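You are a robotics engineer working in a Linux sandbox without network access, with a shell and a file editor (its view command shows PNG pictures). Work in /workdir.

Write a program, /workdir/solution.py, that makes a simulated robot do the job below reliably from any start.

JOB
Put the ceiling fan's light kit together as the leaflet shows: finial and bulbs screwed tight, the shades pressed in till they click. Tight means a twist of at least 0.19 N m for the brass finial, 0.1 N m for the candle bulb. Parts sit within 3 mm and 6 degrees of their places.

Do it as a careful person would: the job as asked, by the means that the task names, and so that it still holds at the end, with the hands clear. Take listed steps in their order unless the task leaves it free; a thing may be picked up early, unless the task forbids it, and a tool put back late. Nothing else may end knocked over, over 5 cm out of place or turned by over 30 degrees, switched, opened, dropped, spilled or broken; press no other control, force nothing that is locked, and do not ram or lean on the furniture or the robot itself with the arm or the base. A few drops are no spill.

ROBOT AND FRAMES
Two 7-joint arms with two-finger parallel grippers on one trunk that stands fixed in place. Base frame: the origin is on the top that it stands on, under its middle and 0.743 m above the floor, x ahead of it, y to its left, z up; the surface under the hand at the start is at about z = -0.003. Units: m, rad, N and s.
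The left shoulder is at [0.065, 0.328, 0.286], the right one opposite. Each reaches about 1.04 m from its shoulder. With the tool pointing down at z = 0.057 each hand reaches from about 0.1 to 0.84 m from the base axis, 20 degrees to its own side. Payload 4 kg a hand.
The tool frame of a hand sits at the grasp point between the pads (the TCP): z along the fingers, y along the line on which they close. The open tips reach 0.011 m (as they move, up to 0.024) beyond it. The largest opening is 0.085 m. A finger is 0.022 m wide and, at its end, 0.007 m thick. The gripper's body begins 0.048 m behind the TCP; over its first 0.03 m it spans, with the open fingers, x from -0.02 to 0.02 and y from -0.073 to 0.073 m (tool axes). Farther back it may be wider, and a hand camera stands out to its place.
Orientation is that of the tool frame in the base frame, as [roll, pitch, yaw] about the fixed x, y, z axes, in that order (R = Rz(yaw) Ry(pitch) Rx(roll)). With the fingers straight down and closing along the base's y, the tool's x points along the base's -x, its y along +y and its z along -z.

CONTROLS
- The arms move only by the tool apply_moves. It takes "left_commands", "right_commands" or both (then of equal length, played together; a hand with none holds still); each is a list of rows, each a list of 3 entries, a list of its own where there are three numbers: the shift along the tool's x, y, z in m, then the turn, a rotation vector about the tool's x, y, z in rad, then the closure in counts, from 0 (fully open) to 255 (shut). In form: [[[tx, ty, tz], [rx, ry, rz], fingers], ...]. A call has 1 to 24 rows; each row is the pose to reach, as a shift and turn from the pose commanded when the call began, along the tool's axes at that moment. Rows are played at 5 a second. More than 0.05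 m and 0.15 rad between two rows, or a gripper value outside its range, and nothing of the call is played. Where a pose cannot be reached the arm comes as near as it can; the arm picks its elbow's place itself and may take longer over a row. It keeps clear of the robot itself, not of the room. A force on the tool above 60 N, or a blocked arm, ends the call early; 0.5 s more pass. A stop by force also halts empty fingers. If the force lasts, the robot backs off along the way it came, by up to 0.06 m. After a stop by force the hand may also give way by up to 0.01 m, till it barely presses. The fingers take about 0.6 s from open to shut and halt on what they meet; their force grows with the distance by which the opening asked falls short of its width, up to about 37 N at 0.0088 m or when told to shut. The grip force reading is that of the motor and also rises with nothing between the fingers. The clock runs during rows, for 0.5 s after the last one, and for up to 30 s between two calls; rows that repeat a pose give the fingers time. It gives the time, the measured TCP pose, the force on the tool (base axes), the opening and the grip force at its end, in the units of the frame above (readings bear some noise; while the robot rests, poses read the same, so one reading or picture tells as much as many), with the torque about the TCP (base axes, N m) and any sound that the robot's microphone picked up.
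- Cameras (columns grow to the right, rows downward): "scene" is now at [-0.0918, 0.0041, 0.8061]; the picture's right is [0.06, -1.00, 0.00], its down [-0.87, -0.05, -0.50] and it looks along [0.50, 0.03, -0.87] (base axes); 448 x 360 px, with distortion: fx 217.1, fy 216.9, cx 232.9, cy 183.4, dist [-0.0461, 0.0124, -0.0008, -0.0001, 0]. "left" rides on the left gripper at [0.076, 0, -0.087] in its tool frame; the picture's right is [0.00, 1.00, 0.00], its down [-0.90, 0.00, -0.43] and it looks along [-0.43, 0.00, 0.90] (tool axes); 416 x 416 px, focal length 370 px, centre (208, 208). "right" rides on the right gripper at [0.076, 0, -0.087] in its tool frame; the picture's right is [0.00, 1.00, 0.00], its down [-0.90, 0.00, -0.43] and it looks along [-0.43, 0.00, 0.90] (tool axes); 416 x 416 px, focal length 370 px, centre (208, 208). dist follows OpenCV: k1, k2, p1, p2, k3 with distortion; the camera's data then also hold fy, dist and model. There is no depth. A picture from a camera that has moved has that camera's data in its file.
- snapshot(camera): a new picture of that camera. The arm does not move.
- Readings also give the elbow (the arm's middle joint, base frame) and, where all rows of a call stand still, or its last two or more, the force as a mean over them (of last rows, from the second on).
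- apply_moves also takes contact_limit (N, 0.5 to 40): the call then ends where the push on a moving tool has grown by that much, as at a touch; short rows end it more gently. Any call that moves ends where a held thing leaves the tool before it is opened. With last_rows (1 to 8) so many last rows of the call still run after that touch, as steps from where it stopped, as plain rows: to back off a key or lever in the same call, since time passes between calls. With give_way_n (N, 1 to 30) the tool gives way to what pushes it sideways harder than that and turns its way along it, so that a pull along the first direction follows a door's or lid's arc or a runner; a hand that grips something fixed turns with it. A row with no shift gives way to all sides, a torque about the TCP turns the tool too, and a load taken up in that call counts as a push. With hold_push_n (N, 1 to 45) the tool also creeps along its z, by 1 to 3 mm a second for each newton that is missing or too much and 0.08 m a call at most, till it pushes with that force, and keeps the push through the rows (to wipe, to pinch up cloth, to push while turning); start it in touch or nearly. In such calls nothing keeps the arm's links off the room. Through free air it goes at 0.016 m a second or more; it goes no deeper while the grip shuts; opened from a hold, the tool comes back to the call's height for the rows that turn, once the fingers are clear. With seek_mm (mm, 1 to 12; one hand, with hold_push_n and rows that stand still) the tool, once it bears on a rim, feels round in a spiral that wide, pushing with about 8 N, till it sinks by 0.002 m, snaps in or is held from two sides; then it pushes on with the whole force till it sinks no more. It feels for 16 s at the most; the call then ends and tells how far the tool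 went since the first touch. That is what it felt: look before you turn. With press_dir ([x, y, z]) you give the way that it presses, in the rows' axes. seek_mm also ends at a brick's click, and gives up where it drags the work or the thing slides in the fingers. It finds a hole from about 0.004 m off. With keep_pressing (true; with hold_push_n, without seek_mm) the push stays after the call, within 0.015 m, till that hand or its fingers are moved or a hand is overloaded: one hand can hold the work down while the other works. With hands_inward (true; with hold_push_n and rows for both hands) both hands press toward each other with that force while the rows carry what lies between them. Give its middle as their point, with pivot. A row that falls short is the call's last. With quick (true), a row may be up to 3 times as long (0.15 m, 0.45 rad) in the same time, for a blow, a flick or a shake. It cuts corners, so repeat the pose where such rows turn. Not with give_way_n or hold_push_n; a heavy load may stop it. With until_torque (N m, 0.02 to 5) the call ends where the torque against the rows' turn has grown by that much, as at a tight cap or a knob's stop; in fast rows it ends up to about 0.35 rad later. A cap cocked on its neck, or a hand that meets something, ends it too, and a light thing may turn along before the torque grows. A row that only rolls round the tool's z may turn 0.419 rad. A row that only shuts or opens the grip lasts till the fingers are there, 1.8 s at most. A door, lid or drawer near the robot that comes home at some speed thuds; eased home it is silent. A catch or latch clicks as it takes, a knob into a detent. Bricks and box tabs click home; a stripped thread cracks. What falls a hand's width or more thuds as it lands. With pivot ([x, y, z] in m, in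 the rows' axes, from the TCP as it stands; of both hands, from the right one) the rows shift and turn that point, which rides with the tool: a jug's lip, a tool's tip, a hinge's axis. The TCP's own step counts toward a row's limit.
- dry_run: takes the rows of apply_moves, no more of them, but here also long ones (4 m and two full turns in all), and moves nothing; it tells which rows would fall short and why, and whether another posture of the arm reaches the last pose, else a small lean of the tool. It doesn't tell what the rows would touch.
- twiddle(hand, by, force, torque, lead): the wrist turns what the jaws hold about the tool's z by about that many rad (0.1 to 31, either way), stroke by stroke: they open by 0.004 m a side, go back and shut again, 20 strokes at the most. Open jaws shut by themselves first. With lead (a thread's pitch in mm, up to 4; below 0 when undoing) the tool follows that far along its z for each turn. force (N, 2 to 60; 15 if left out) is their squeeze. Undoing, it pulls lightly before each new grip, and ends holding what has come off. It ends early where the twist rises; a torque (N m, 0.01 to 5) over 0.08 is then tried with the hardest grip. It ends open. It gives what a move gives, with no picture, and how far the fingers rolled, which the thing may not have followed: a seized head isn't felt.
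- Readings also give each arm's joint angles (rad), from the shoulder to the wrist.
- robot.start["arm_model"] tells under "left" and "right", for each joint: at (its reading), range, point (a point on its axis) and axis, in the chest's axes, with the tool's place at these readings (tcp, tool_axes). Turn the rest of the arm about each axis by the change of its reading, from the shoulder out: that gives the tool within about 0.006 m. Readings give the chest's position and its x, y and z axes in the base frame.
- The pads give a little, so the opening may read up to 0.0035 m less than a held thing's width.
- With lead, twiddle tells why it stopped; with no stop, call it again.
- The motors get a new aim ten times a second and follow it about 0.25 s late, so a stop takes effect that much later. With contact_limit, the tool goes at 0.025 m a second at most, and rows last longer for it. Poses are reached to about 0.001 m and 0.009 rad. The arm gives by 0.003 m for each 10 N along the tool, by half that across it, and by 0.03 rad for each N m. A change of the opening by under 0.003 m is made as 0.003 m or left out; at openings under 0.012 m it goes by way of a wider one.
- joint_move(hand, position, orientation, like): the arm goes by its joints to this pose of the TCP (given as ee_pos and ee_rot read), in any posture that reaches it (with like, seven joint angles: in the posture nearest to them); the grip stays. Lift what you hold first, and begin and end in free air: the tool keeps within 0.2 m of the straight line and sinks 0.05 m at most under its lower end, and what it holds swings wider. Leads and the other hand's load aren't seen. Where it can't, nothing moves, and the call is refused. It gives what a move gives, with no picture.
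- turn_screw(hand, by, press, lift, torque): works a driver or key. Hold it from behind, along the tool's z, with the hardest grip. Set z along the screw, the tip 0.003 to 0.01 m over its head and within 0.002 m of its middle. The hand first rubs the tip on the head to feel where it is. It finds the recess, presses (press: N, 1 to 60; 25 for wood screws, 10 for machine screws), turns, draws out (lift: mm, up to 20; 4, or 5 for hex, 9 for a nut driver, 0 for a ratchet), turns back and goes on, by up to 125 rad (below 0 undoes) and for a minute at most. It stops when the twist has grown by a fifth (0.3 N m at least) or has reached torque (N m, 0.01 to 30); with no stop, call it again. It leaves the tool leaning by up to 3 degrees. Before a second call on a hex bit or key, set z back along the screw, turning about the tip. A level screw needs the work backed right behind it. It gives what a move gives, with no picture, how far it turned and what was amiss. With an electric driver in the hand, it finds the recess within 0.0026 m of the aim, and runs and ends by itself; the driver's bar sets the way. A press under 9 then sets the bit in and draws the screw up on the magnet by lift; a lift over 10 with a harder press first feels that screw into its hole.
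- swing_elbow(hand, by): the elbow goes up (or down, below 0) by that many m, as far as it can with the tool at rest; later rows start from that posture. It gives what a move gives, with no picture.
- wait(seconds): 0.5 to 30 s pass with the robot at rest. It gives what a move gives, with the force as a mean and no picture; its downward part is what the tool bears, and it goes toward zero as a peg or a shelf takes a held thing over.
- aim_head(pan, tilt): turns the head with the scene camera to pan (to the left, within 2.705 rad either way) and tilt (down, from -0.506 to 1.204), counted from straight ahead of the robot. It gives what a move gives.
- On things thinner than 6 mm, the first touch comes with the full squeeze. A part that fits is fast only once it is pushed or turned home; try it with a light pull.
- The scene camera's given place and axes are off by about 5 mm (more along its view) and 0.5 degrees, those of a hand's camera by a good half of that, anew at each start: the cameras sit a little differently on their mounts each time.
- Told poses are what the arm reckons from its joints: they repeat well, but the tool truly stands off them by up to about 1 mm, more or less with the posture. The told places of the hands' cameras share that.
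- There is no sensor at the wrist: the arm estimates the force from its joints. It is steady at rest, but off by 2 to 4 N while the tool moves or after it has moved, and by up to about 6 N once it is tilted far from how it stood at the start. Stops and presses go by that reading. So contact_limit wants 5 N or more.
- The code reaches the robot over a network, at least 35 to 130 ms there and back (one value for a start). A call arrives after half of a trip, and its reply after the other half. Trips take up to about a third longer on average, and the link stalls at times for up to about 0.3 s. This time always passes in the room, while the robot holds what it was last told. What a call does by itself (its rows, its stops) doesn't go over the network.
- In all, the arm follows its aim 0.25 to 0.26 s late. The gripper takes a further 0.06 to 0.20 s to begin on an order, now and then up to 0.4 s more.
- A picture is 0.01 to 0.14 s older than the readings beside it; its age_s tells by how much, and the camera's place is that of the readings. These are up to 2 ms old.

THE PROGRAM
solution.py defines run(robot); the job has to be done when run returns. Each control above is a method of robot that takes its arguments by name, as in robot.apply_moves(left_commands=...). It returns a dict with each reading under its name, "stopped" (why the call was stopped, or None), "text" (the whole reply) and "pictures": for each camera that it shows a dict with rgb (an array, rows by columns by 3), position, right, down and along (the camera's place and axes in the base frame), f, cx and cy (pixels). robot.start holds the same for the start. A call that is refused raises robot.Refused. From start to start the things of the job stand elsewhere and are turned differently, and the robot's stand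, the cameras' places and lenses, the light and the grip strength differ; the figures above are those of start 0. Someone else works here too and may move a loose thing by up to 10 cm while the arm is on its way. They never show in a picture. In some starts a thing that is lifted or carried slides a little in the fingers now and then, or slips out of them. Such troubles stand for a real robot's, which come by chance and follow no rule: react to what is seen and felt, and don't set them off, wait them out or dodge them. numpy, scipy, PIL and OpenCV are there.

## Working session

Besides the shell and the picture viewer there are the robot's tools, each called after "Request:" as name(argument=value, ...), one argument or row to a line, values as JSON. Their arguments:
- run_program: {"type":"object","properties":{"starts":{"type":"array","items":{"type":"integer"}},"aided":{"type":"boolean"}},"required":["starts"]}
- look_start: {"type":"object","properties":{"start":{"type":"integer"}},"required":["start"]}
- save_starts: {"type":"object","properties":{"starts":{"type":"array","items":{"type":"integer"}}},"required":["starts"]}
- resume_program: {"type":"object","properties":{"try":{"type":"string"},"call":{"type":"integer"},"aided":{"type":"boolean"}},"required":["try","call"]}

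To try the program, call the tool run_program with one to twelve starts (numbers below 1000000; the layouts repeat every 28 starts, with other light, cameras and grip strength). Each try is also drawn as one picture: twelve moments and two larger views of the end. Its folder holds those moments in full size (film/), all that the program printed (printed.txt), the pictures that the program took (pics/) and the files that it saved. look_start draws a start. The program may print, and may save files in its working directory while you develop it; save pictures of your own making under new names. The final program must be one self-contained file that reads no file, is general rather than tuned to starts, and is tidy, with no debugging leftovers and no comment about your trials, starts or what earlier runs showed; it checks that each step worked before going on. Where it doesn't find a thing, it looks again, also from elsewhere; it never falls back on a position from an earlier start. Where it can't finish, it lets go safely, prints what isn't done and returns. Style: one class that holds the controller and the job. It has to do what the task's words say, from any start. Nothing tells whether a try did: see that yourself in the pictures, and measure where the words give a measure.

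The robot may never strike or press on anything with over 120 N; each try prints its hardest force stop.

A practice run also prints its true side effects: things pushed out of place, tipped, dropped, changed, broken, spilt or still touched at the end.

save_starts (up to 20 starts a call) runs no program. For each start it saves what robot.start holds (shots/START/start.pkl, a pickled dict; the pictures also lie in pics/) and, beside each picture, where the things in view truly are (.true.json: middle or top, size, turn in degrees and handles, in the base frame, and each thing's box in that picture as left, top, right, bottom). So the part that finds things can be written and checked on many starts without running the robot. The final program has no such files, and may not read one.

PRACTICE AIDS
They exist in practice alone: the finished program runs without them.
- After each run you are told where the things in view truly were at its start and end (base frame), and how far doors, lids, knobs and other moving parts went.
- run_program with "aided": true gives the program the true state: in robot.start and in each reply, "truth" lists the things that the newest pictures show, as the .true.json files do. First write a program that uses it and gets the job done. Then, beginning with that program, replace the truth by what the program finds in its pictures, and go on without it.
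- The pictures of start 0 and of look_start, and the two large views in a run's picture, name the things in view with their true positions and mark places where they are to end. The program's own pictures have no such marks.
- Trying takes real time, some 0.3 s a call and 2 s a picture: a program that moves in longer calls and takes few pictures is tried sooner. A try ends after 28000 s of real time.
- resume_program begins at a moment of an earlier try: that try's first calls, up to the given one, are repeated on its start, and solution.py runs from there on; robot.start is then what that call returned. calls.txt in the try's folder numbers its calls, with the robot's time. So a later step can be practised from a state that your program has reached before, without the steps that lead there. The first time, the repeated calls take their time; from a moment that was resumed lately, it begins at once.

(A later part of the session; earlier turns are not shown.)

```bash
cd /workdir && cat src/e_job.py
```

```text
    # ------------------------------------------------------------------ fetching a part

    def span(self, grip, slack=0.011):
        """The opening with which the fingers pass a part."""
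        return min(grip.width * self.scale + slack, OPEN)

    def grasps(self, part, grip):
        """Ways to take a part where it lies: TCPs, tool axes, their worth, and how each holds it."""
        lean, side, spin = (grid.ravel() for grid in np.meshgrid(np.radians(grip.leans), [0, np.pi], around(48)))
        spun = part.R @ turn(np.outer(spin, UP))
        R = spun @ turn([0, grip.flare, 0]) @ turn(np.outer(lean, [1, 0, 0])) @ turn(np.outer(side, UP)) @ DOWN_AXES
        sound = (R[:, 2, 2] < -0.3) & (np.abs(R[:, 2, 1]) < (1 if grip.out else 0.5))
        lean, side, spun, R = lean[sound], side[sound], spun[sound], R[sound]
        across, depth = np.tile(PAD_SPOTS.T, len(grip.ups))
        up = np.repeat(grip.ups, len(PAD_SPOTS))
        touch = np.array([grip.out + 0 * up, 0 * up, up]) * self.scale
        spots = np.array([across, 0 * up, tip_reach(grip.width * self.scale) - depth])
        p = part.p + np.swapaxes(spun @ touch - R @ spots, 1, 2)
        local = hand_balls(self.span(grip, grip.slack))
        points = p[:, :, None] + np.einsum('nij,bj->nbi', R, local[:, :3])[:, None]
        balls = np.concatenate([points, np.broadcast_to(local[:, 3:], points.shape[:-1] + (1,))], -1)
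        r, h = SECTION[part.kind].T * self.scale
        lowest = np.min(part.p[2] + h * part.R[2, 2] - r * np.hypot(*part.R[:2, 2]))
        ground = np.clip(lowest, self.table + 0.001, self.table + 0.006)
        gap = np.min([self.gaps(balls, self.things(part)) - 0.0015, self.gaps(balls, [part]) + 0.002,
                      balls[..., 2] - balls[..., 3] - ground], axis=(0, 3))
        worth = 1000 * (np.minimum(depth, 0.009 - 0.7 * np.abs(across)) + 0.15 * depth - 0.3 * np.abs(up - up[0])
                        + 4 * np.minimum(gap, 0) + 1.6 * np.minimum(gap, 0.003) + 0.15 * np.minimum(gap, 0.01))
        best = np.arange(len(R)), worth.argmax(1)
        worth = worth[best] - 2 * np.minimum(lean, np.pi / 2) ** 2 - 4 * R[:, 2, 2]
        for place, way in self.foiled:
            worth -= 10 * np.exp(-20 * np.sum((R[..., 2] - way) ** 2, 1)) * (np.linalg.norm(part.p - place) < 0.03)
        return p[best], R, worth, list(zip(lean, side))

    def seatings(self, hand, held):
        """Rates the ways to lower a held part into a free seat: postures, merits, seats and tool axes."""
        rise = RISE[held.kind]
        seats = [index for index in SEATS[held.kind] if (held.kind, index) not in self.mounted for _ in range(24)]
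        R = np.tile(spins(24) @ held.R.T, (len(seats) // 24, 1, 1))
        feet = np.array([self.seat(index) for index in seats])
        stops = [feet + height * self.scale * UP - R @ held.p for height in (CARRY, rise.top + 0.015, rise.dropped)]
        stops.append(stops[-1] - 0.05 * R[..., 2])
        q, merit = self.stances(hand, stops, R, self.span(held.grip), overlap=0.004)
        remote = np.linalg.norm(feet - self.arms['right'].base, axis=1)
        return q, merit + 10 * (remote - remote.max()), seats, R

    def plans(self, part):
        """Good ways to take a part, best first; one from which it can't go straight to a seat counts far less."""
        plans = []
        for grip in GRIPS[part.kind]:
            p, R, worth, holds = self.grasps(part, grip)
            for hand in HANDS if holds else []:
                stops = [p - BACK * R[..., 2], p, p + BACK * UP]
                q, merit = self.stances(hand, stops, R, self.span(grip, grip.slack), overlap=0.006)
                for i in {holds[i]: i for i in np.argsort(merit + worth)}.values():
                    plans.append(Record(worth=merit[i] + worth[i] + self.random.normal(0, 0.1 + self.tries / 4),
                                        part=part, hand=hand, q=q[i], held=self.as_held(part, p[i], R[i], grip)))
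        good = []
        for plan in sorted(plans, key=lambda each: -each.worth):
            if plan.worth > max([each.worth - 2 for each in good] + [-100]):
                onward = self.seatings(plan.hand, plan.held)[1].max()
                plan.worth, plan.direct = plan.worth + max(onward, -14), np.isfinite(onward)
                good.append(plan)
        return sorted(good, key=lambda each: -each.worth)

    def choose(self, kind):
        """The part of that kind which is easiest to get."""
        if all(t.kind != kind for t in self.loose):
            self.search([kind], self.hints[:-3:-1] + list(SEARCH_SPOTS + self.random.normal(0, 0.02, 2)))
        parts = [part for part in self.loose if part.kind == kind]
        if not parts:
            self.vain_searches, self.phantoms = min(self.vain_searches + 1, 3), []
            raise RuntimeError(f'no {kind} is to be seen')
        plans = [plan for part in parts for plan in self.plans(part)] if len(parts) > 1 else []
        return max(plans, key=lambda each: each.worth).part if plans else parts[0]

    def fetch(self, part):
        """Looks at a part closely and takes it up, unless it has gone."""
        hands = [plan.hand for plan in self.plans(part)[:1]] or HANDS
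        self.park(OTHER[hands[0]])
        views = self.look_twice(hands, self.marks(part), 0.18 + self.height(part.kind) / 2, 0.9, part)
        self.review(views, part.p, 0.12)
        if all(t is not part for t in self.loose) or not self.confirm(part, views, tilts(part.R[:, 2])):
            return
        plans = self.plans(part)
        if not plans:
            self.make_room(part)
            return
        hand, grip = plans[0].hand, plans[0].held.grip
        plans = [plan for plan in plans if plan.hand == hand and plan.held.grip is grip]
        self.park(OTHER[hand])
        self.grip(hand, self.span(grip, grip.slack))
        held = plans[self.travel(hand, np.array([plan.q for plan in plans]), [plan.worth for plan in plans])].held
        view = self.snap(hand)
        there = self.refit(part, views + [view], self.things()) and self.match(part, [view], self.things()) > FAINT
        self.forget(part)
        if not there:
            return
        R = part.R @ held.R.T
        p = part.p - R @ held.p
        self.reach_round(hand, part, p, R)
        self.grip(hand, 0)
        self.held[hand] = self.as_held(part, *self.pose(hand), grip)
        self.check_grip(hand)
        self.vain_searches = 0
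        self.move(hand, self.pose(hand)[0] + BACK * UP, R, step=0.012)

    def make_room(self, part):
        """Takes up the nearest neighbour of a part that no hand can get at."""
        def distance(other):
            return np.linalg.norm(self.middle(other) - self.middle(part))
        near = [t for t in self.loose if t is not part and t.kind in SEATS and distance(t) < 0.12 and self.plans(t)]
        if not near:
            self.forget(part)
            raise RuntimeError(f'no hand can get at the {part.kind}')
        self.fetch(min(near, key=distance))

    def reach_round(self, hand, part, p, R):
        """Slides the open fingers round a part; where one meets a neighbour, tries a little to the side."""
        asides = np.outer([-0.002, 0.002], R[:, 1])
        pads = hand_balls(self.opening(hand))[:PADS]
        room = [self.gaps(np.column_stack([p + aside + pads[:, :3] @ R.T, pads[:, 3]]), self.things()).min()
                for aside in asides]
        for aside in [0, *asides[np.argsort(room)[::-1]]]:
            self.move(hand, p + aside - 0.045 * R[:, 2], R)
            self.move(hand, p + aside, R, step=0.005, contact_limit=TOUCH)
            if (p - self.pose(hand)[0]) @ R[:, 2] < 0.0035:
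                return
        self.foiled.append((part.p, R[:, 2]))
        raise RuntimeError(f'the fingers did not get round the {part.kind}')

    def secure_bulb(self):
        """Bulbs may roll a little once the board is touched: one that might roll off it is taken up first."""
        risks = []
        for board, bulb in itertools.permutations(self.loose, 2):
            if (board.kind, bulb.kind) == ('board', 'bulb') and abs(bulb.R[2, 2]) < 0.5:
                belly = bulb.p + bulb.R[:, 2] * GRIPS['bulb'][0].ups[0] * self.scale
                for way in np.outer([1, -1], unit(np.cross(bulb.R[:, 2], UP))):
                    steps = np.arange(-0.003, ROLL, 0.001)
                    track = (belly + np.outer(steps, way) - board.p) @ board.R / self.scale
                    off = (np.abs(track) > FACE['board'][2])[:, :2].any(1)
                    if off[-1] and not off[0]:
                        risks.append((steps[off.argmax()] + ROLL / 2 * way[0], bulb))
        if risks:
            self.fetch(min(risks, key=lambda risk: risk[0])[1])
        self.settled = not risks or any(self.held.values())

    def put_down(self, hand):
        """Lays what a hand holds on a clear spot, if it can so that a better grip is to be had."""
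        held = self.held[hand]
        held.R = frame(held.R[:, 2], np.array([0.0, 1, 0]))
        self.park(OTHER[hand])
        spots = self.fitter.p + 0.03 * np.array(list(itertools.product(range(-11, 11), range(-8, 6), [0])))
        spots = spots[np.abs(np.linalg.norm(spots - self.arms[hand].base, axis=1) - 0.55) < 0.22]
        room = self.gaps(np.column_stack([spots + 0.02 * UP, np.full(len(spots), 0.08)]), self.things())
        room -= 0.03 * np.linalg.norm(spots - self.pose(hand)[0], axis=1)
        spots = spots[np.argsort(-room + self.random.normal(0, 0.004, len(room)))[:6]]
        lays = [self.thing(held.kind, spot + rise * UP - R[:, 2] * self.height(held.kind) / 2, R)
                for spot in spots for rise, turns in self.rests(held.kind)[held.kind == 'bulb':2] for R in turns[::2]]
        R = np.vstack([lay.R @ spins(12) @ held.R.T for lay in lays])
        p = np.repeat([lay.p for lay in lays], 12, 0) - R @ held.p
        q, merit = self.stances(hand, [p + 0.06 * UP, p], R, self.span(held.grip))
        merit -= 10 * np.abs(R[:, 2, 1])
        for i in np.argsort(-merit.reshape(-1, 12).max(1))[:16]:
            if any(plan.direct for plan in self.plans(lays[i])[:1]):
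                merit[12 * i:12 * i + 12] += 20
                break
        i = self.travel(hand, q, merit)
        self.move(hand, p[i] + 0.02 * UP, R[i])
        self.move(hand, p[i] - 0.015 * UP, R[i], step=0.003, contact_limit=TOUCH)
        self.loose.append(self.load(hand))
        self.let_go(hand, self.span(held.grip))

    def let_go(self, hand, width):
        """Opens a hand and draws it back; from a pinched wall it goes along that wall."""
        held, self.held[hand] = self.held[hand], None
        way = unit(held.R[:, 2] * [1, 0, 1]) if held and held.grip.out else -UP
        self.grip(hand, width)
        p, R = self.pose(hand)
        self.move(hand, p + BACK * R @ way, R, step=0.015)

    # ------------------------------------------------------------------ setting a part in

    def check_fitter(self, views, others=()):
        """Brings the place of the fitter, which stands loose, up to date; gives the views trued on it."""
        fitter = self.thing('fitter', np.r_[self.fitter.p[:2], self.table], self.fitter.R)
        others = self.things(self.fitter) + list(others)
        views = self.fit([(fitter, SPREAD['fitter'])], views, others, 10)
        fitter.score = self.match(fitter, views, others)
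        if fitter.score < FAINT or np.linalg.norm(fitter.p - self.fitter.p) > 0.01:
            raise RuntimeError('the fitter is not where it was')
        self.fitter = fitter
        return views

    def measure_load(self, hand, views):
        """Finds anew how a part sits in the fingers, where it may have slid or swung, and the fitter under it."""
        part, R = self.load(hand), self.pose(hand)[1]
        part.R = frame(part.R[:, 2], R[:, 1])
        spread = [0.0015, 0.004, 0.004, 0.1, 0.05 if part.kind in ('bulb', 'shade') else 0.01, 0]
        views = self.check_fitter(views, [part])
        for swings, slide in (([0.25, -0.25], 0.005), ([0.5, -0.5, 0.8, -0.8], 0.011), ([0.15, -0.15], 0.004)):
            if part.score < SURE:
                self.refit(part, views, self.things(), np.outer(swings, R[:, 1]),
                           slide * level(around(7)) @ R[:, [0, 2, 1]].T, spread, FAINT)
        if part.score < SEEN:
            raise RuntimeError(f'the {part.kind} is not to be made out in the hand')
        self.fit([(part, np.divide(spread, 3)), (self.fitter, SPREAD['fitter'])], views, self.things(), 3)
        self.held[hand] = self.as_held(part, *self.pose(hand), self.held[hand].grip)
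        return part

    def carry(self, hand, point, **limits):
        """Takes the lower end of the held part straight to a point, with the part upright."""
        R = righting(self.load(hand).R[:, 2]) @ self.pose(hand)[1]
        return self.move(hand, point - R @ self.held[hand].p, R, **limits)

    def has_dropped(self, part, index):
        """Whether a part has gone past the seat's rim."""
        rise = RISE[part.kind]
        off = part.p - self.seat(index, (rise.rim + rise.dropped) / 2)
        return off[2] < 0 and np.hypot(*off[:2]) < 0.004

    def set_in(self, hand):
        """Lowers the held part into a seat while the other hand watches, and lets go once it is in."""
        kind, grip, watcher = self.held[hand].kind, self.held[hand].grip, OTHER[hand]
        rise = RISE[kind]
        q, merit, seats, _ = self.seatings(hand, self.held[hand])
        if not np.isfinite(merit.max()):
            return self.put_down(hand)
        index, self.clicked = seats[self.travel(hand, q, merit)], False
        balls, down = self.standing_balls(hand, self.held[hand]), (rise.dropped - CARRY) * self.scale * UP
        shifts = [*np.linspace(0, down, 4), down - BACK * self.pose(hand)[1][:, 2]]
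        self.claimed[hand] = np.vstack([balls + np.r_[shift, 0.01] for shift in shifts])
        self.check_fitter([self.look([watcher], self.marks(self.fitter), 0.38, 0.7, but=self.fitter)])
        for attempt in range(3):
            self.carry(hand, self.seat(index, rise.top + 0.016))
            views = self.look_twice([watcher], self.marks(self.load(hand))[:10], 0.17 + self.height(kind) / 2, 0.5)
            self.measure_load(hand, views + [self.snap(hand)])
            for shift in [0 * UP, *0.0014 * attempt * level(around(6) + attempt)][:7 if attempt else 1]:
                self.carry(hand, self.seat(index, rise.top + 0.008) + shift)
                self.carry(hand, self.seat(index, rise.top + 0.004) + shift)
                if kind == 'shade':
                    self.carry(hand, self.seat(index, rise.rim + 0.008) + shift, step=0.005, contact_limit=TOUCH)
                self.carry(hand, self.seat(index, rise.dropped - 0.002) + shift, step=0.003, contact_limit=TOUCH)
                if self.has_dropped(self.load(hand), index) and self.seen_dropped(self.load(hand), index, watcher):
                    self.let_go(hand, self.span(grip))
                    self.mounted[kind, index] = rise.dropped
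                    if not self.seen_dropped(self.seated(kind, index), index, watcher):
                        raise RuntimeError(f'the {kind} did not stay in its seat')
                    self.claimed[hand] = NO_BALLS
                    return None
                self.carry(hand, np.r_[self.load(hand).p[:2], self.seat(index, rise.top + 0.008)[2]], step=0.01)
        raise RuntimeError(f'the {kind} does not go in')

    def gauge(self, part, index, views):
        """Fits the fitter and a part that stands in one of its seats; tells whether the part is there."""
        known = dict(self.mounted)
        self.mounted.pop((part.kind, index), None)
        try:
            views = self.check_fitter(views, [part])
            trials = [self.thing(part.kind, self.seat(index, height), part.R)
                      for height in sorted(set(vars(RISE[part.kind]).values()))]
            for trial in trials:
                self.fit([(trial, [0.001, 0.001, 0.003, 0.03, 0.03, 0])], views, self.things(), 4)
                trial.score = self.match(trial, views, self.things())
        finally:
            self.mounted = known
        vars(part).update(vars(max(trials, key=lambda t: t.score - 12 * min(abs(t.p[2] - part.p[2]), 0.006))))
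        return part.score > FAINT

    def seen_dropped(self, part, index, watcher):
        return self.gauge(part, index, [self.snap(watcher)]) and self.has_dropped(part, index)

    # ------------------------------------------------------------------ making a part fast

    def overhead(self, hand, p, width, rolls):
        """For each angle of the last joint, the posture over p with the tool straight down, and a merit."""
        q, merit = self.stances(hand, [p + BACK * UP, p], spins(8) @ DOWN_AXES, width, overlap=0.01)
        merit[np.abs(q[:, 4]) > 1] = -np.inf
        q = np.tile(q[merit.argmax()], (len(rolls), 1))
        q[:, 6] = np.array(rolls) * self.arms[hand].axes[6, 2]
        return q, merit.max()

    def holds(self, hand, index):
        """Rates the ways to hold the fitter by a cup but the given one: postures, merits, cups and grips."""
        cups, bearing, lean, side = (grid.ravel() for grid in np.meshgrid(
            [k for k in range(4) if k != index], np.linspace(-1.4, 1.4, 11), np.radians([30, 45, 60, 72]), [0, np.pi]))
        R = (self.fitter.R @ turn(np.outer((cups + 1) * np.pi / 2 + bearing, UP)) @ turn(np.outer(lean, [1, 0, 0]))
             @ turn(np.outer(side, UP)) @ DOWN_AXES)
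        p = np.array([self.seat(k, 0.047) for k in cups]) - 0.01 * R[..., 2]
        width = 2 * self.radius('cup') + 0.012
        q, merit = self.stances(hand, [p - BACK * R[..., 2], p], R, width, overlap=-0.003)
        able = np.flatnonzero(np.isfinite(merit))
        for i, balls in zip(able, self.arm_balls(hand, q[able], width) if len(able) else []):
            gap = apart(np.vstack([balls, balls + np.r_[BACK * R[i, :, 2], 0]]), self.claimed[OTHER[hand]]).min()
            merit[i] += 100 * min(gap - 0.05, 0) if gap > 0.015 else -np.inf
        return Record(q=q, merit=merit - np.abs(bearing), p=(p - self.fitter.p) @ self.fitter.R,
                      R=self.fitter.R.T @ R, width=width)

    def hold_fitter(self, index, p, width):
        """Has one hand hold the fitter so that the other can turn freely at p; tells which that is."""
        offers = []
        for hand in HANDS:
            q, merit = self.overhead(hand, p, width, np.linspace(-STROKE / 2, STROKE / 2, 13))
            balls = self.arm_balls(hand, q, width)[:, PADS:].reshape(-1, 4)
            self.claimed[hand] = np.vstack([balls, balls - np.r_[BACK * UP, 0]])
            holds = self.holds(OTHER[hand], index)
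            offers.append((merit + holds.merit.max(), hand, q[0], holds))
        merit, hand, q, holds = max(offers, key=lambda offer: offer[0])
        helper = OTHER[hand]
        self.claimed = {hand: NO_BALLS, helper: NO_BALLS}
        if not np.isfinite(merit):
            raise RuntimeError('there is no room for both hands at the fitter')
        self.park(hand)
        self.grip(helper, holds.width)
        i = self.travel(helper, holds.q, holds.merit)
        self.check_fitter([self.snap(helper)])
        cup, R = self.fitter.p + self.fitter.R @ holds.p[i], self.fitter.R @ holds.R[i]
        self.move(helper, cup - 0.03 * R[:, 2], R)
        self.move(helper, cup, R, step=0.005, contact_limit=TOUCH)
        self.grip(helper, 0)
        if abs(self.opening(helper) - 2 * self.radius('cup')) > 0.005:
            raise RuntimeError('the fitter is not between the fingers')
        self.grip(hand, width)
        self.travel(hand, q[None])
        return hand

    def roll(self, hand, axes, angle, sink=0.0, step=0.41, first=1, **limits):
        """Rolls the tool about its z to that angle from the given axes, after some still rows, and sinks it."""
        twist = angle - rotation_vector(axes.T @ self.pose(hand)[1])[2]
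        count = int(np.ceil(abs(twist) / step + 1e-6))
        shares = np.r_[np.zeros(first), np.arange(1, count + 1) / count][:24, None]
        stopped = self.play(hand, shares * sink * UP, shares * twist * UP, **limits)
        if not stopped and shares[-1, 0] < 1:
            return self.roll(hand, axes, angle, (1 - shares[-1, 0]) * sink, step, **limits)
        return stopped

    def screw(self, kind, index):
        """Turns a part down its thread, stroke by stroke, till it is tight."""
        rise, grip = RISE[kind], GRIPS[kind][0]
        width, above = self.span(grip, 0.0135), grip.ups[0] + (tip_reach(grip.width) - 0.009) / self.scale
        hand = self.hold_fitter(index, self.seat(index, rise.dropped + above), width)
        self.check_fitter([self.snap(hand)])
        R = frame(-UP, self.pose(hand)[1][:, 0])
        axes, height, lead = R @ turn(STROKE / 2 * UP), self.mounted[kind, index], THREAD[kind] * STROKE / (2 * np.pi)
        self.move(hand, self.seat(index, height + above + 0.03), R)
        if self.move(hand, self.seat(index, height + above), R, step=0.005, contact_limit=TOUCH):
            raise RuntimeError(f'the fingers did not get round the {kind}')
        stops = 0
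        for _ in range(int((rise.dropped - rise.home) / lead) + 7):
            sink = min(lead, height - rise.home)
            self.closure[hand] = 255
            stopped = self.roll(hand, axes, STROKE / 2, sink, first=3, until_torque=TIGHT,
                                step=0.3 if height - rise.home > 1.7 * lead else 0.14)
            stops = stops + 1 if stopped else 0
            if stops == 2:
                break
            height -= sink
            self.grip(hand, width)
            self.roll(hand, axes, -STROKE / 2)
        self.let_go(hand, width)
        self.let_go(OTHER[hand], 2 * self.radius('cup') + 0.012)
        self.park(hand)
        self.mounted[kind, index] = height
        part = self.seated(kind, index)
        views = self.look_twice([OTHER[hand]], self.marks(part), 0.22, 0.4)
        if not self.gauge(part, index, views) or part.p[2] > self.seat(index, rise.home + 0.003)[2] or stops < 2:
            raise RuntimeError(f'the {kind} is not tight')

    def press(self, kind, index):
        """Reaches into a shade, either side of its bulb, and bears on the rim with the knuckles till it clicks."""
        width = 2 * (SHADE_MOUTH * self.scale - KNUCKLE[0])
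        rim = RISE[kind].dropped + (self.height(kind) + tip_reach(width)) / self.scale
        outward = unit(self.seat(index) - self.fitter.p)
        axes = spins(24) @ DOWN_AXES
        stops = [self.seat(index, rim) + height * UP for height in (BACK, -KNUCKLE[1] / 2)]
        offers = [(hand, *self.stances(hand, stops, axes, width, overlap=0.005)) for hand in HANDS]
        hand, q, merit = max(offers, key=lambda offer: offer[2].max())
        self.park(OTHER[hand])
        R = axes[self.travel(hand, q, merit + 3 * axes[..., 0] @ outward)]
        self.grip(hand, width)
        self.check_fitter([self.snap(hand)])
        p = self.seat(index, rim)
        self.move(hand, p + 0.02 * UP, R)
        idle, pushed = self.now[hand + '_ft_force'][2], np.zeros(3)
        self.move(hand, p - KNUCKLE[1] * UP, R, step=0.005, contact_limit=2 * TOUCH)
        while not self.clicked and self.now[hand + '_ft_force'][2] - idle < HARDEST and pushed[2] < 0.045:
            step = np.r_[(p - self.pose(hand)[0])[:2], -0.003] @ R
            self.play(hand, [step / 2, step], np.zeros((2, 3)))
            pushed += step
        self.play(hand, np.linspace(0, -pushed, 5), np.zeros((5, 3)))
        self.move(hand, p + BACK * UP, R, step=0.012)
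        if not self.clicked:
            raise RuntimeError('the shade did not click')

    # ------------------------------------------------------------------ the job

    def withdraw(self):
        """Takes both hands clear of the work; a carried part stays in its hand."""
        self.claimed = {hand: NO_BALLS for hand in HANDS}
        for hand in HANDS:
            p, R = self.pose(hand)
            if self.held[hand]:
                self.move(hand, p + max(self.table + CARRY - self.load(hand).p[2], 0) * UP, R, step=0.015)
            elif self.gaps(self.standing_balls(hand)[:PADS], self.things()).min() < 0.015 or p[2] < 0.12:
                self.let_go(hand, min(self.opening(hand) + 0.01 * (self.closure[hand] == 255), OPEN))
        upper = max(HANDS, key=lambda each: self.pose(each)[0][2])
        with contextlib.suppress(RuntimeError):  # where its way is barred, the other arm goes first
            self.park(upper)
        self.park(OTHER[upper])
        self.park(upper)

    def next_step(self):
        """Does what the leaflet asks for next."""
        kind = self.undone()[0]
        waiting = [index for index in SEATS[kind] if (kind, index) in self.mounted.keys() - self.done]
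        if not self.settled and self.tries < 3 and not self.mounted:
            self.secure_bulb()
        elif waiting:
            if kind in THREAD:
                self.screw(kind, waiting[0])
            elif kind == 'shade' and not self.clicked:
                self.press(kind, waiting[0])
            self.mounted[kind, waiting[0]] = RISE[kind].home
            self.done.add((kind, waiting[0]))
        elif not any(self.held.values()):
            self.fetch(self.choose(kind))
        for hand in HANDS:
            if self.held[hand] and self.held[hand].kind == kind:
                self.set_in(hand)
            elif self.held[hand]:
                self.put_down(hand)

    def undone(self):
        return [kind for kind in SEATS for index in SEATS[kind] if (kind, index) not in self.done]

    def take_stock(self):
        """After a setback, sees where the fitter is and whether the part last set in is still there."""
        self.withdraw()
        views = self.look_twice(self.free_hands(), self.marks(self.fitter), 0.45, 1.2, self.fitter)
        if not self.refit(self.fitter, views, self.fixed):
            self.fitter = self.find_one('fitter', views, self.fitter.p, 0.12)
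        self.park(views[0].hand)
        for kind, index in self.mounted.keys() - self.done:
            part = self.seated(kind, index)
            views = self.look_twice(self.free_hands(), self.marks(part), 0.24, 0.6)
            self.park(views[0].hand)
            if not self.gauge(part, index, views) or not self.has_dropped(part, index):
                del self.mounted[kind, index]
                self.hints.append(part.p)

    def assemble(self):
        """Works through the leaflet, takes stock after each setback, and ends with the hands empty and clear."""
        ready, upset = False, False
        while self.undone() and self.tries < 16:
            left = len(self.undone())
            try:
                if not ready:
                    self.get_ready()
                elif upset:
                    self.take_stock()
                ready, upset = True, False
                self.next_step()
            except (RuntimeError, self.robot.Refused) as setback:
                print(f'Setback: {setback}.')
                upset = True
            self.tries = self.tries + 1 if len(self.undone()) == left else 0
        try:
            self.withdraw()
            for hand in HANDS:
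                if self.held[hand]:
                    self.put_down(hand)
                    self.park(hand)
        except (RuntimeError, self.robot.Refused) as setback:
            print(f'The hands could not be taken clear: {setback}.')
        print('Not done: ' + ', '.join(self.undone()) + '.' if self.undone() else 'The light kit is put together.')


def run(robot):
    LightKit(robot).assemble()
```

Request:
look_start(
  start=26,
)

```text
t: 0.0
left_ee_pos: [0.4572, 0.0558, 0.2659]
left_ee_rot: [3.141, 0.0, 3.14]
left_ft_force: [0.0, 0.1, 0.0]
left_moment: [-0.02, 0.0, -0.01]
left_gripper_width: 0.0853
left_grasp_force: 0.1
left_joint angles: [0.389, 0.471, -0.337, 1.407, 0.157, 1.29, 2.407]
left_elbow: [0.2371, 0.2638, 0.662]
right_ee_pos: [0.5087, -0.4757, 0.26]
right_ee_rot: [-3.142, 0.0, 3.141]
right_ft_force: [0.0, 0.0, 0.0]
right_moment: [0.0, 0.0, 0.0]
right_gripper_width: 0.0853
right_grasp_force: 0.1
right_joint angles: [0.227, 0.515, 0.869, 1.491, -0.4, 1.319, -2.464]
right_elbow: [0.2681, -0.2899, 0.6501]
chest position: [-0.0002, -0.0, 0.2858]
chest axes: [[1.0, 0.0001, 0.0], [-0.0001, 1.0, 0.0], [0.0, 0.0, 1.0]]
head pan, tilt: [-0.384, 1.004]
pictures: runs/050_start26/pics/000_scene.png, runs/050_start26/pics/000_right.png, runs/050_start26/pics/000_left.png
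```

```bash
cd /workdir && cat src/c_see.py src/d_find.py
```

```text
    # ------------------------------------------------------------------ shapes

    def thing(self, kind, p, R):
        return Record(kind=kind, p=np.array(p, float), R=R, score=0.0)

    def things(self, but=None):
        return [t for t in self.fixed + self.loose + [self.fitter, self.leaflet] if t is not None and t is not but]

    def scale_of(self, thing):
        return 1 if thing.kind in ('column', 'mast', 'leaflet') else self.scale

    def height(self, kind):
        return SECTION[kind][:, 1].max() * self.scale if kind in SECTION else 0.012 if kind == 'board' else 0.1

    def radius(self, kind):
        return SECTION[kind][:, 0].max() * self.scale

    def middle(self, thing):
        return thing.p + thing.R[:, 2] * self.height(thing.kind) / 2

    def seat(self, index, rise=0.0, fitter=None):
        """A point on the axis of cup 0 to 3, or of the stud (None), in the kit's own scale."""
        fitter = fitter or self.fitter
        out = 0 if index is None else CUP_CIRCLE * level(index * np.pi / 2)
        return fitter.p + fitter.R @ (out + rise * UP) * self.scale

    def solids(self, thing):
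        """The solids of revolution, as (section, origin, axes), that make up a thing."""
        if thing.kind == 'fitter':
            parts = [('hub', None, 0)] + [('cup', k, 0) for k in range(4)]
            parts += [(kind, k, rise) for (kind, k), rise in self.mounted.items()]
            return [(SECTION[kind] * self.scale, self.seat(k, rise, thing), thing.R)
                    for kind, k, rise in parts]
        if thing.kind == 'board':
            return [(SECTION['holder'] * self.scale, thing.p + thing.R @ at * self.scale, thing.R) for at in HOLDERS]
        return [(SECTION[thing.kind] * self.scale_of(thing), thing.p, thing.R)] if thing.kind in SECTION else []

    def seated(self, kind, index):
        return self.thing(kind, self.seat(index, self.mounted[kind, index]), self.fitter.R)

    def load(self, hand):
        """What a hand holds, in the base frame."""
        (p, R), part = self.pose(hand), self.held[hand]
        return self.thing(part.kind, p + R @ part.p, R @ part.R)

    @staticmethod
    def as_held(part, p, R, grip):
        return Record(kind=part.kind, p=R.T @ (part.p - p), R=R.T @ part.R, grip=grip)

    def marks(self, thing):
        """A few points spread over a thing, to tell how well it is in sight."""
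        if thing.kind == 'fitter':
            return np.array([self.seat(index, 0.06, thing) for index in (None, 0, 1, 2, 3)])
        if thing.kind == 'board':
            return thing.p + (HOLDERS * self.scale + 0.02 * UP) @ thing.R.T
        axis = np.linspace(thing.p, 2 * self.middle(thing) - thing.p, 3)
        return (axis[:, None] + 0.7 * self.radius(thing.kind) * level(around(5)) @ thing.R.T).reshape(-1, 3)

    def gaps(self, balls, things):
        """How far each ball keeps clear of the things, up to ROOM."""
        if balls.size > 80000:
            return np.concatenate([self.gaps(half, things) for half in np.array_split(balls, 2)])
        points, radii = balls[..., :3].reshape(-1, 3), balls[..., 3].ravel()
        gap = np.full(len(points), ROOM)
        for thing in things:
            if thing.kind in FACE:
                local = (points - thing.p) @ thing.R / self.scale_of(thing)
                near = np.flatnonzero(local[:, 2] < PRISM[thing.kind][:, 1].max() + radii + ROOM)
                x, y, z = local[near].T
                ways = np.array([np.abs(x) - FACE[thing.kind][1, 0], beyond(PRISM[thing.kind], y, z)])
                away = np.linalg.norm(np.maximum(ways, 0), axis=0) + np.minimum(ways.max(0), 0)
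                gap[near] = np.minimum(gap[near], away - radii[near] - 0.01 * (thing.kind == 'leaflet'))
            for section, p, R in self.solids(thing):
                near = np.flatnonzero(cdist([p], points)[0] < np.hypot(*section.T).max() + radii + ROOM)
                x, y, h = ((points[near] - p) @ R).T
                gap[near] = np.minimum(gap[near], beyond(section, np.hypot(x, y), h) - radii[near])
        return gap.reshape(balls.shape[:-1])

    def cones(self, things):
        """All faces of the things: origins, axes, and the section's first and last points."""
        rows = [np.hstack([np.tile(np.r_[p, R[:, 2]], (len(section) - 1, 1)), section[:-1], section[1:]])
                for thing in things for section, p, R in self.solids(thing)]
        return np.split(np.vstack(rows + [np.zeros((0, 10))]), [3, 6, 8], axis=1)

    def outline(self, thing, eye, spacing):
        """Points on the contours and creases of a thing as seen from eye, with their tangents."""
        points, tangents = [], []
        if thing.kind in FACE:
            corners = thing.p + self.scale_of(thing) * FACE[thing.kind] @ thing.R.T
            sides = np.roll(corners, -1, 0) - corners
            points, tangents = [corners + share * sides for share in np.linspace(0.03, 0.97, 20)], [unit(sides)] * 20
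        for section, p, R in self.solids(thing):
            local = R.T @ (eye - p)
            away, bearing = np.hypot(*local[:2]), np.arctan2(local[1], local[0])
            steps = np.diff(section, axis=0)
            dr, dh = unit(steps).T
            swing, base = dh * away, -dh * section[:-1, 0] - dr * (local[2] - section[:-1, 1])
            for i, (r, h) in enumerate(section[:-1]):
                if abs(base[i]) < swing[i]:
                    count = int(np.ceil(np.hypot(*steps[i]) / spacing))
                    along = section[i] + (np.arange(count)[:, None] + 0.5) / count * steps[i]
                    for out in level(bearing + np.array([-1, 1]) * np.arccos(-base[i] / swing[i])):
                        plane = np.array([out, UP]) @ R.T
                        points.append(p + along @ plane)
                        tangents.append(np.tile([dr[i], dh[i]] @ plane, (count, 1)))
                if i == 0:
                    continue
                angles = around(max(8, int(2 * np.pi * r / spacing)))
                before, after = (swing[i - 1:i + 1, None] * np.cos(angles) + base[i - 1:i + 1, None]) > 0
                bend = np.arctan2(dr[i - 1] * dh[i] - dh[i - 1] * dr[i], dr[i - 1] * dr[i] + dh[i - 1] * dh[i])
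                angles = bearing + angles[(before != after) & (bend > 0) | before & after & (bend > 0.75)]
                points.append(p + (r * level(angles) + h * UP) @ R.T)
                tangents.append(level(angles + np.pi / 2) @ R.T)
        return np.vstack(points), np.vstack(tangents)

    def hidden(self, points, eye, things, balls):
        """Which of the points the things or the balls hide from the eye."""
        rays = unit(eye - points)
        far = np.linalg.norm(eye - points, axis=1)[:, None]
        to_ball = balls[:, :3] - points[:, None]
        t = np.einsum('pbk,pk->pb', to_ball, rays)
        missed = np.sum(to_ball ** 2, 2) - t ** 2
        hit = ((missed < (balls[:, 3] + 0.002) ** 2) & (t > 0) & (t < far)).any(1)
        origin, axis, first, last = self.cones(things)
        dr, dh = unit(last - first).T
        start = points[:, None] - origin
        h0, h1 = np.einsum('pck,ck->pc', start, axis), rays @ axis.T
        xx, xd, dd = np.sum(start ** 2, 2) - h0 ** 2, np.einsum('pck,pk->pc', start, rays) - h0 * h1, 1 - h1 ** 2
        e0, e1 = dh * first[:, 0] + dr * (h0 - first[:, 1]), dr * h1
        a, b = dh ** 2 * dd - e1 ** 2, dh ** 2 * xd - e0 * e1
        square = e0 ** 2 * dd - 2 * e0 * e1 * xd + e1 ** 2 * xx - dh ** 2 * (xx * dd - xd ** 2)
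        for sign in (-1, 1):
            t = (sign * np.abs(dh) * np.sqrt(np.abs(square)) - b) / (a + 1e-15)
            r = np.sqrt(np.abs(xx + 2 * t * xd + t * t * dd)) - first[:, 0]
            h = h0 + t * h1 - first[:, 1]
            along = r * dr + h * dh
            hit |= ((np.abs(r * dh - h * dr) < 1e-6) & (along > 0) & (t > 0.003) & (t < far)
                    & (along < np.linalg.norm(last - first, axis=1))).any(1)
        return hit

    # ------------------------------------------------------------------ pictures

    def snap(self, hand):
        """A view: a hand's picture made ready for edge finding, with its camera's data."""
        picture = self.robot.snapshot(camera=hand)['pictures'][hand]
        rgb = cv2.GaussianBlur(picture['rgb'].astype(np.float32), (0, 0), 0.8)
        at = np.array(picture['position'])
        balls = np.vstack([self.standing_balls(hand) for hand in HANDS])
        balls = balls[np.linalg.norm(balls[:, :3] - at, axis=1) > balls[:, 3] + 0.02]
        return Record(hand=hand, rgb=rgb, image=np.log(rgb + 40), ridges=None, balls=balls, at=at,
                      f=picture['f'], centre=np.array([picture['cx'], picture['cy']]) - 0.5,
                      axes=np.column_stack([picture[k] for k in ('right', 'down', 'along')]))

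    def eye(self, view):
        mount = self.mount[view.hand]
        return view.at + view.axes @ mount[:3], view.axes @ turn(mount[3:])

    def project(self, view, points):
        eye, axes = self.eye(view)
        local = (points - eye) @ axes
        return local[..., :2] / np.maximum(local[..., 2:], 0.01) * view.f + view.centre

    @staticmethod
    def inside(view, pixels):
        return ((pixels > 2) & (pixels < np.array(view.rgb.shape[1::-1]) - 3)).all(-1)

    @staticmethod
    def sample(image, pixels):
        return cv2.remap(image, pixels.astype(np.float32), None, cv2.INTER_LINEAR,
                         borderMode=cv2.BORDER_REPLICATE)

    def contour(self, thing, view, others, pitch=5):
        """The outline's points that a view shows: in space, in pixels, and their normals there."""
        eye = self.eye(view)[0]
        points, tangents = self.outline(thing, eye, pitch * np.linalg.norm(eye - self.middle(thing)) / view.f)
        pixels = self.project(view, points)
        normals = unit(self.project(view, points + 1e-4 * tangents) - pixels)[:, ::-1] * [1, -1]
        seen = self.inside(view, pixels)
        seen[seen] = ~self.hidden(points[seen], eye, [thing] + [t for t in others if t is not thing], view.balls)
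        return points[seen], pixels[seen], normals[seen]

    def edges(self, view, pixels, normals, reach):
        """How far along each normal the likeliest edge lies, and how clear it is (0 to 1)."""
        steps = np.arange(-np.ceil(reach) - 1, np.ceil(reach) + 1.1, 0.5)
        line = pixels[:, None] + steps[:, None] * normals[:, None]
        side = normals[:, None, ::-1] * [1, -1]
        left, right = self.sample(view.image, line - side), self.sample(view.image, line + side)
        both = (left + right) / 2
        slope = np.linalg.norm(both[:, 2:] - both[:, :-2], axis=2)
        askew = np.linalg.norm(right - left, axis=2)[:, 2:-2] / 2
        before, peak, after = slope[:, :-2], slope[:, 1:-1], slope[:, 2:]
        clear = np.maximum(peak - 1.5 * askew - 0.005, 0) * (peak >= before) * (peak >= after)
        clear /= clear + 0.025
        best = np.arange(len(pixels)), np.argmax(clear * np.exp(-0.5 * (steps[2:-2] / reach) ** 2), 1)
        shift = 0.25 * (before - after)[best] / np.minimum((before - 2 * peak + after)[best], -1e-6)
        return steps[2:-2][best[1]] + np.clip(shift, -0.25, 0.25), clear[best]

    def match(self, thing, views, others):
        """The share of a thing's outline that lies on edges in the views."""
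        marks = [np.zeros(6)]
        for view in views:
            _, pixels, normals = self.contour(thing, view, others, 3)
            if len(pixels):
                once = np.unique(np.round(pixels / 2.5), axis=0, return_index=True)[1]
                slack = 0.8 + 0.0007 * view.f / np.linalg.norm(view.at - thing.p)
                off, clear = self.edges(view, pixels[once], normals[once], slack)
                marks.append(clear * np.exp(-0.5 * (off / slack) ** 2))
        return float(np.concatenate(marks).mean())

    def fit(self, free, views, others, widest=6, calibrate=False):
        """Moves things till their outlines lie on the views' edges.

        free pairs each thing with how far it is likely to be off along and about its own axes.
        Edges are sought within widest pixels at first, then ever nearer. Each view may be off a
        little as a whole, since the arm is: the views are given back trued. With calibrate, the
        cameras' mounts and the kit's scale are fitted too.
        """
        things = [thing for thing, _ in free]
        others = things + [t for t in others if all(t is not u for u in things)]
        first_view, first_mount = 6 * len(free), 6 * len(free) + 3 * len(views)
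        loose = np.r_[np.ravel([spread for _, spread in free]), np.full(3 * len(views), 0.0005),
                      np.r_[np.tile([0.003, 0.003, 0.006, 0.006, 0.006, 0.006], 2), 0.04] * calibrate]
        moved = np.zeros(len(loose))
        if calibrate:
            moved[first_mount:] = np.r_[self.mount['left'], self.mount['right'], self.scale - 1] / loose[first_mount:]
        views = [Record(**vars(view)) for view in views]
        for reach in [r for r in (10, 8, 7, 6, 4, 3, 2, 1.5) if r <= widest]:
            rows, offs, weights = [], [], []
            for (i, thing), (j, view) in itertools.product(enumerate(things), enumerate(views)):
                points, pixels, normals = self.contour(thing, view, others, 4)
                if not len(points):
                    continue
                off, clear = self.edges(view, pixels, normals, reach)
                eye, axes = self.eye(view)
                local = (points - eye) @ axes
                pull = np.column_stack([normals, -np.sum(normals * local[:, :2], 1) / local[:, 2]])
                pull *= view.f / local[:, 2:]
                world = pull @ axes.T
                row = np.zeros((len(points), len(loose)))
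                row[:, 6 * i:6 * i + 3] = world @ thing.R
                row[:, 6 * i + 3:6 * i + 6] = np.cross(points - self.middle(thing), world) @ thing.R
                row[:, first_view + 3 * j:first_view + 3 * j + 3] = -world
                k = first_mount + 6 * (view.hand == 'right')
                row[:, k:k + 6] = -np.hstack([pull, np.cross(local, pull)])
                row[:, -1] = np.sum(world * (points - thing.p), 1)
                rows.append(row * loose)
                offs.append(off)
                weights.append(clear)
            if not rows:
                break
            rows, offs, weights = np.vstack(rows), np.concatenate(offs), np.concatenate(weights)
            step = np.zeros(len(loose))
            for spread in np.array([1, 0.6, 0.4, 0.3, 0.3]) * reach:
                weighted = rows.T * (weights / (1 + ((offs - rows @ step) / spread) ** 2) ** 2 / reach)
                step = np.linalg.solve(weighted @ rows + np.eye(len(loose)), weighted @ offs - moved)
            moved += step
            step *= loose
            for thing, change in zip(things, step[:first_view].reshape(-1, 6)):
                middle = self.middle(thing) + thing.R @ change[:3]
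                thing.R = thing.R @ turn(change[3:])
                thing.p = thing.p + middle - self.middle(thing)
            for view, change in zip(views, step[first_view:first_mount].reshape(-1, 3)):
                view.at = view.at + change
            for hand, change in zip(HANDS, step[first_mount:-1].reshape(2, 6)):
                self.mount[hand] = self.mount[hand] + change
            self.scale *= 1 + step[-1]
        return views

    def refit(self, thing, views, others, twists=(), shifts=(), spread=None, least=SEEN):
        """Fits a thing from where it is taken to be, and from there turned or shifted; keeps the best."""
        middle, half = self.middle(thing), self.height(thing.kind) / 2
        trials = [self.thing(thing.kind, thing.p + shift, thing.R) for shift in (0, *shifts)]
        trials += [self.thing(thing.kind, middle - half * R[:, 2], R) for R in (turn(t) @ thing.R for t in twists)]
        others = [t for t in others if t is not thing]
        for trial in trials:
            self.fit([(trial, spread or SPREAD[thing.kind])], views, others,
                     6 if thing.kind in SECTION else 10, calibrate=self.fitter is None)
            trial.score = self.match(trial, views, others)
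        best = max(trials, key=lambda t: t.score)
        if best.score > least:
            vars(thing).update(vars(best))
        return best.score > least

    # ------------------------------------------------------------------ finding things

    def ridges(self, view):
        """For twelve directions, how clear an edge across that direction lies near each pixel."""
        if view.ridges is None:
            dx, dy = (cv2.Sobel(view.image, cv2.CV_32F, *order, scale=0.125) for order in ((1, 0), (0, 1)))
            slope = np.array([np.linalg.norm(dx * np.cos(a) + dy * np.sin(a), axis=2) for a in around(24)[:12]])
            clear = np.maximum(slope - 1.5 * np.roll(slope, 6, 0) - 0.005, 0).astype(np.float32)
            view.ridges = np.array([cv2.GaussianBlur(cv2.dilate(c / (c + 0.04), None), (0, 0), 1) for c in clear])
        return view.ridges

    def rests(self, kind):
        """The ways a thing may rest: the height of its middle over the table, and its axes."""
        half = self.height(kind) / 2
        if kind not in SECTION:
            alike = kind == 'fitter' and all(index is None for _, index in self.mounted)
            return [(half, spins(120)[:30 if alike else 120])]
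        rests = [(half + 0.005, [np.eye(3)])]
        for rise, slope in {'finial': [(0.016, 0)], 'shade': [(0.039, 0.2)],
                            'bulb': [(0.02, 0), (0.024, 0.45), (0.024, -0.45)]}.get(kind, []):
            rests.append((rise, [frame(level(a) + slope * UP, UP) for a in around(30)]))
        return rests

    def coloured_like(self, kind, view, middles):
        """Whether the view shows that kind's colour round these places; vain searches make it less strict."""
        spread, blues, lights = COLOUR[kind]
        pixels = self.project(view, middles[:, None] + spread * level(around(7)))
        rgb = self.sample(view.rgb, pixels)
        blue = np.percentile(rgb[..., 2] / (rgb.max(2) + 1), 85 if kind == 'leaflet' else 50, 1)
        light = np.percentile(rgb.max(2), 25 if kind == 'board' else 50, 1)
        amiss = np.abs(blue - np.clip(blue, *blues)) + np.abs(light - np.clip(light, *lights)) / 255
        return self.inside(view, pixels).all(1) & (amiss <= 0.05 * self.vain_searches)

    def guesses(self, kind, view, centre, span):
        """Poses near the centre in which a thing's outline meets the view's edges, best first."""
        step = 0.003 if kind in SECTION else 0.006
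        tile = np.stack(np.meshgrid(*[np.arange(-20, 20) * step] * 2, [0]), -1).reshape(-1, 3)
        count = int(np.ceil(span / (20 * step)))
        corners = (np.arange(count) - (count - 1) / 2) * 40 * step
        ridges, eye, found = self.ridges(view), self.eye(view)[0], []
        for x, y, (rise, turns) in itertools.product(corners, corners, self.rests(kind)):
            middle = np.array([centre[0] + x, centre[1] + y, self.table + rise])
            shifts = tile[self.coloured_like(kind, view, middle + tile)]
            for R in turns if len(shifts) else []:
                if kind == 'leaflet' and R[:, 1] @ (self.fitter.p - middle) < 0:
                    continue
                thing = self.thing(kind, middle - R[:, 2] * self.height(kind) / 2, R)
                points, tangents = self.outline(thing, eye, 0.008 if kind in ('fitter', 'board', 'shade') else 0.003)
                keep = np.flatnonzero(~self.hidden(points, eye, [thing], NO_BALLS))
                keep = keep[::max(1, len(keep) // (80 if kind in ('fitter', 'board') else 32))]
                along = self.project(view, points[keep] + 1e-4 * tangents[keep]) - self.project(view, points[keep])
                way = np.round(np.arctan2(-along[:, 0], along[:, 1]) / np.pi * 12).astype(int) % 12
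                pixels = self.project(view, points[keep] + shifts[:, None])
                seen = self.inside(view, pixels)
                pixels = ((pixels + 0.5) * seen[..., None]).astype(int)
                scores = np.mean(ridges[way, pixels[..., 1], pixels[..., 0]] * seen, 1)
                while scores.max() > 0.25:
                    best = shifts[scores.argmax()]
                    found.append((scores.max(), self.thing(kind, thing.p + best, R)))
                    scores[np.linalg.norm(shifts - best, axis=1) < 8 * step] = 0
        return [thing for _, thing in sorted(found, key=lambda pair: -pair[0])]

    def overlap(self, one, two):
        """Whether two things would have to share their room."""
        def core(thing):
            sizes = [(*section.max(0), p, R[:, 2]) for section, p, R in self.solids(thing)]
            return np.reshape([np.r_[p + share * h * axis, 0.6 * min(r, share * h, h - share * h)]
                               for r, h, p, axis in sizes for share in (0.3, 0.5, 0.7)], (-1, 4))
        if one.kind == two.kind and np.linalg.norm(self.middle(one) - self.middle(two)) < 0.025:
            return True
        return any((self.gaps(core(a), [b]) < 0).any() for a, b in ((one, two), (two, one))
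                   if a.kind != 'fitter' and (a.kind, b.kind) != ('board', 'bulb'))

    def in_sight(self, thing, view, others):
        marks = self.marks(thing)
        hidden = self.hidden(marks, view.at, [t for t in others if t is not thing], view.balls)
        return np.mean(self.inside(view, self.project(view, marks)) & ~hidden) > 0.55

    def find(self, kind, views, centre, span, known):
        """The things of a kind that the views show near the centre, besides the known ones."""
        tried, fitted = [], []
        for guess in itertools.chain(*itertools.zip_longest(*[self.guesses(kind, v, centre, span) for v in views])):
            if guess is None or len(fitted) >= 16:
                continue
            heading = guess.R[:, 2 if kind in SECTION else 0]
            if any(np.linalg.norm(self.middle(guess) - p) < 0.015 and heading @ z > 0.5 for p, z in tried):
                continue
            tried.append((self.middle(guess), heading))
            if not any(self.overlap(guess, other) for other in known):
                if self.refit(guess, views, known, least=0.8 * FAINT) and kind in SEATS:
                    self.refit(guess, views, known, tilts(guess.R[:, 2]), least=FAINT)
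                fitted.append(guess)
        found, least = [], FAINT if kind == 'leaflet' else SEEN - 0.03 * self.vain_searches
        for thing in sorted(fitted, key=lambda t: -t.score):
            doubts = sum(np.linalg.norm(self.middle(thing) - p) < 0.015 for p in self.phantoms)
            if thing.score > least + 0.06 * doubts and not any(self.overlap(thing, other) for other in known + found):
                shown = [self.coloured_like(kind, view, self.middle(thing)[None])[0] for view in views
                         if kind == 'leaflet' or self.in_sight(thing, view, known)]
                if shown and np.mean(shown) >= 0.5:
                    found.append(thing)
        return found

    # ------------------------------------------------------------------ looking

    def look(self, hands, marks, distance, slope, views=(), but=None):
        """A new view of the marks from about that distance and slope, and from a side not seen yet."""
        target = marks.mean(0)
        slopes = np.repeat([0.3, 0.55, 0.8, 1.05, 1.3], 20)
        ways = np.cos(slopes)[:, None] * level(np.tile(around(20), 5)) + np.outer(np.sin(slopes), UP)
        worth = self.random.normal(0, 0.2, len(ways)) - 14 * (slopes - slope) ** 2
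        for view in views:
            alike = ways @ unit(view.at - target)
            worth -= 6 * alike ** 2 + 20 * alike ** 12
        way, roll, farther = (grid.ravel() for grid in np.meshgrid(range(len(ways)), range(6), [1, 1.25, 1.6]))
        R = np.array([frame(-w, UP) for w in ways])[way] @ spins(12)[2 * roll + 1] @ CAMERA_AXES.T
        p = target + distance * farther[:, None] * ways[way] - R @ CAMERA_AT
        offers = []
        for hand in hands:
            balls = self.standing_balls(OTHER[hand])
            hidden = np.array([self.hidden(marks, target + distance * w, self.things(but), balls).mean() for w in ways])
            q, merit = self.stances(hand, [p], R, OPEN, alone=False, overlap=0.005 - ROOM)
            offers.append((hand, q, merit + (worth - 12 * hidden)[way] - 6 * (farther - 1)))
        hand, q, merit = max(offers, key=lambda offer: offer[2].max())
        self.travel(hand, q, merit)
        self.grip(hand, OPEN)
        return self.snap(hand)

    def look_twice(self, hands, marks, distance, slope, but=None):
        first = self.look(hands, marks, distance, slope, but=but)
        return [first, self.look([first.hand], marks, distance, slope, [first], but)]

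    def free_hands(self):
        return [hand for hand in HANDS if not self.held[hand]]

    def lacking(self, kind):
        """How many things of a kind are not accounted for."""
        known = [t.kind for t in self.loose + list(self.held.values()) if t] + [k for k, _ in self.mounted]
        return len(SEATS.get(kind, [None])) - known.count(kind)

    def review(self, views, centre, span):
        """Brings the list of loose things up to date with what the views show."""
        for thing in list(self.loose):
            if all(self.in_sight(thing, view, self.things()) for view in views):
                self.confirm(thing, views)
        for kind in ('board', 'cover', 'shade', 'bulb', 'board', 'finial'):
            if self.lacking(kind):
                self.loose += self.find(kind, views, centre, span, self.things())[:self.lacking(kind)]

    def confirm(self, thing, views, twists=()):
        """Fits a loose thing to new views and tells whether it is there; if not, it is struck off."""
        there = self.refit(thing, views, self.things(), twists)
        if not there:
            self.forget(thing)
            self.phantoms.append(self.middle(thing))
        return there

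    def forget(self, thing):
        self.loose = [t for t in self.loose if t is not thing]
        self.hints.append(thing.p)

    def search(self, kinds, spots):
        """Looks over the table, spot by spot, till all things of these kinds are found."""
        for spot in spots:
            if not any(self.lacking(kind) for kind in kinds):
                return
            centre = np.r_[spot[:2], self.table]
            views = self.look_twice(self.free_hands(), centre + 0.12 * level(around(8)), 0.47, 1.35)
            self.review(views, centre, 0.24)
            self.park(views[0].hand)

    def find_one(self, kind, views, centre, span):
        for thing in self.find(kind, views, centre, span, self.fixed):
            return thing
        raise RuntimeError(f'the {kind} is not to be seen')

    def get_ready(self):
        """Finds the fitter, the leaflet and the parts, and trues both cameras on the fitter."""
        for hand in HANDS:
            p, R = self.pose(hand)
            self.move(hand, np.r_[p[:2], max(p[2], ALOFT + 0.09)], R)
        for hand in sorted(HANDS, key=lambda each: -abs(self.pose(each)[0][1])):
            self.park(hand)
        self.fitter, self.leaflet, self.floor, views = None, None, ALOFT, []
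        for hand, sights in SURVEY.items():
            views += [self.look([hand], self.random.normal(spot, 0.05, (8, 3)), 0.78, slope) for spot, slope in sights]
            self.park(hand)
        self.fitter = self.find_one('fitter', views[::2], AHEAD, 0.24)
        self.fit([(self.fitter, [0.01, 0.01, 0.006, 0, 0, 0.1])], views, self.fixed, 10, calibrate=True)
        self.leaflet = self.find_one('leaflet', views, self.fitter.p, 0.36)
        self.floor = 0.09
        for hand in HANDS:
            for distance, slope in ((0.33, 0.6), (0.24, 1.3), (0.27, 0.7)):
                views.append(self.look([hand], self.marks(self.fitter), distance, slope,
                                       [view for view in views[3:] if view.hand == hand], self.fitter))
            self.park(hand)
        self.fit([(self.fitter, [0.01, 0.01, 0.01, 0, 0, 0.1])], views, self.fixed, 10, calibrate=True)
        if self.match(self.fitter, views, self.fixed) < SEEN:
            raise RuntimeError('the views of the fitter do not agree')
        self.table = self.floor = self.fitter.p[2]
        self.search(['board', *SEATS], SEARCH_SPOTS)
```

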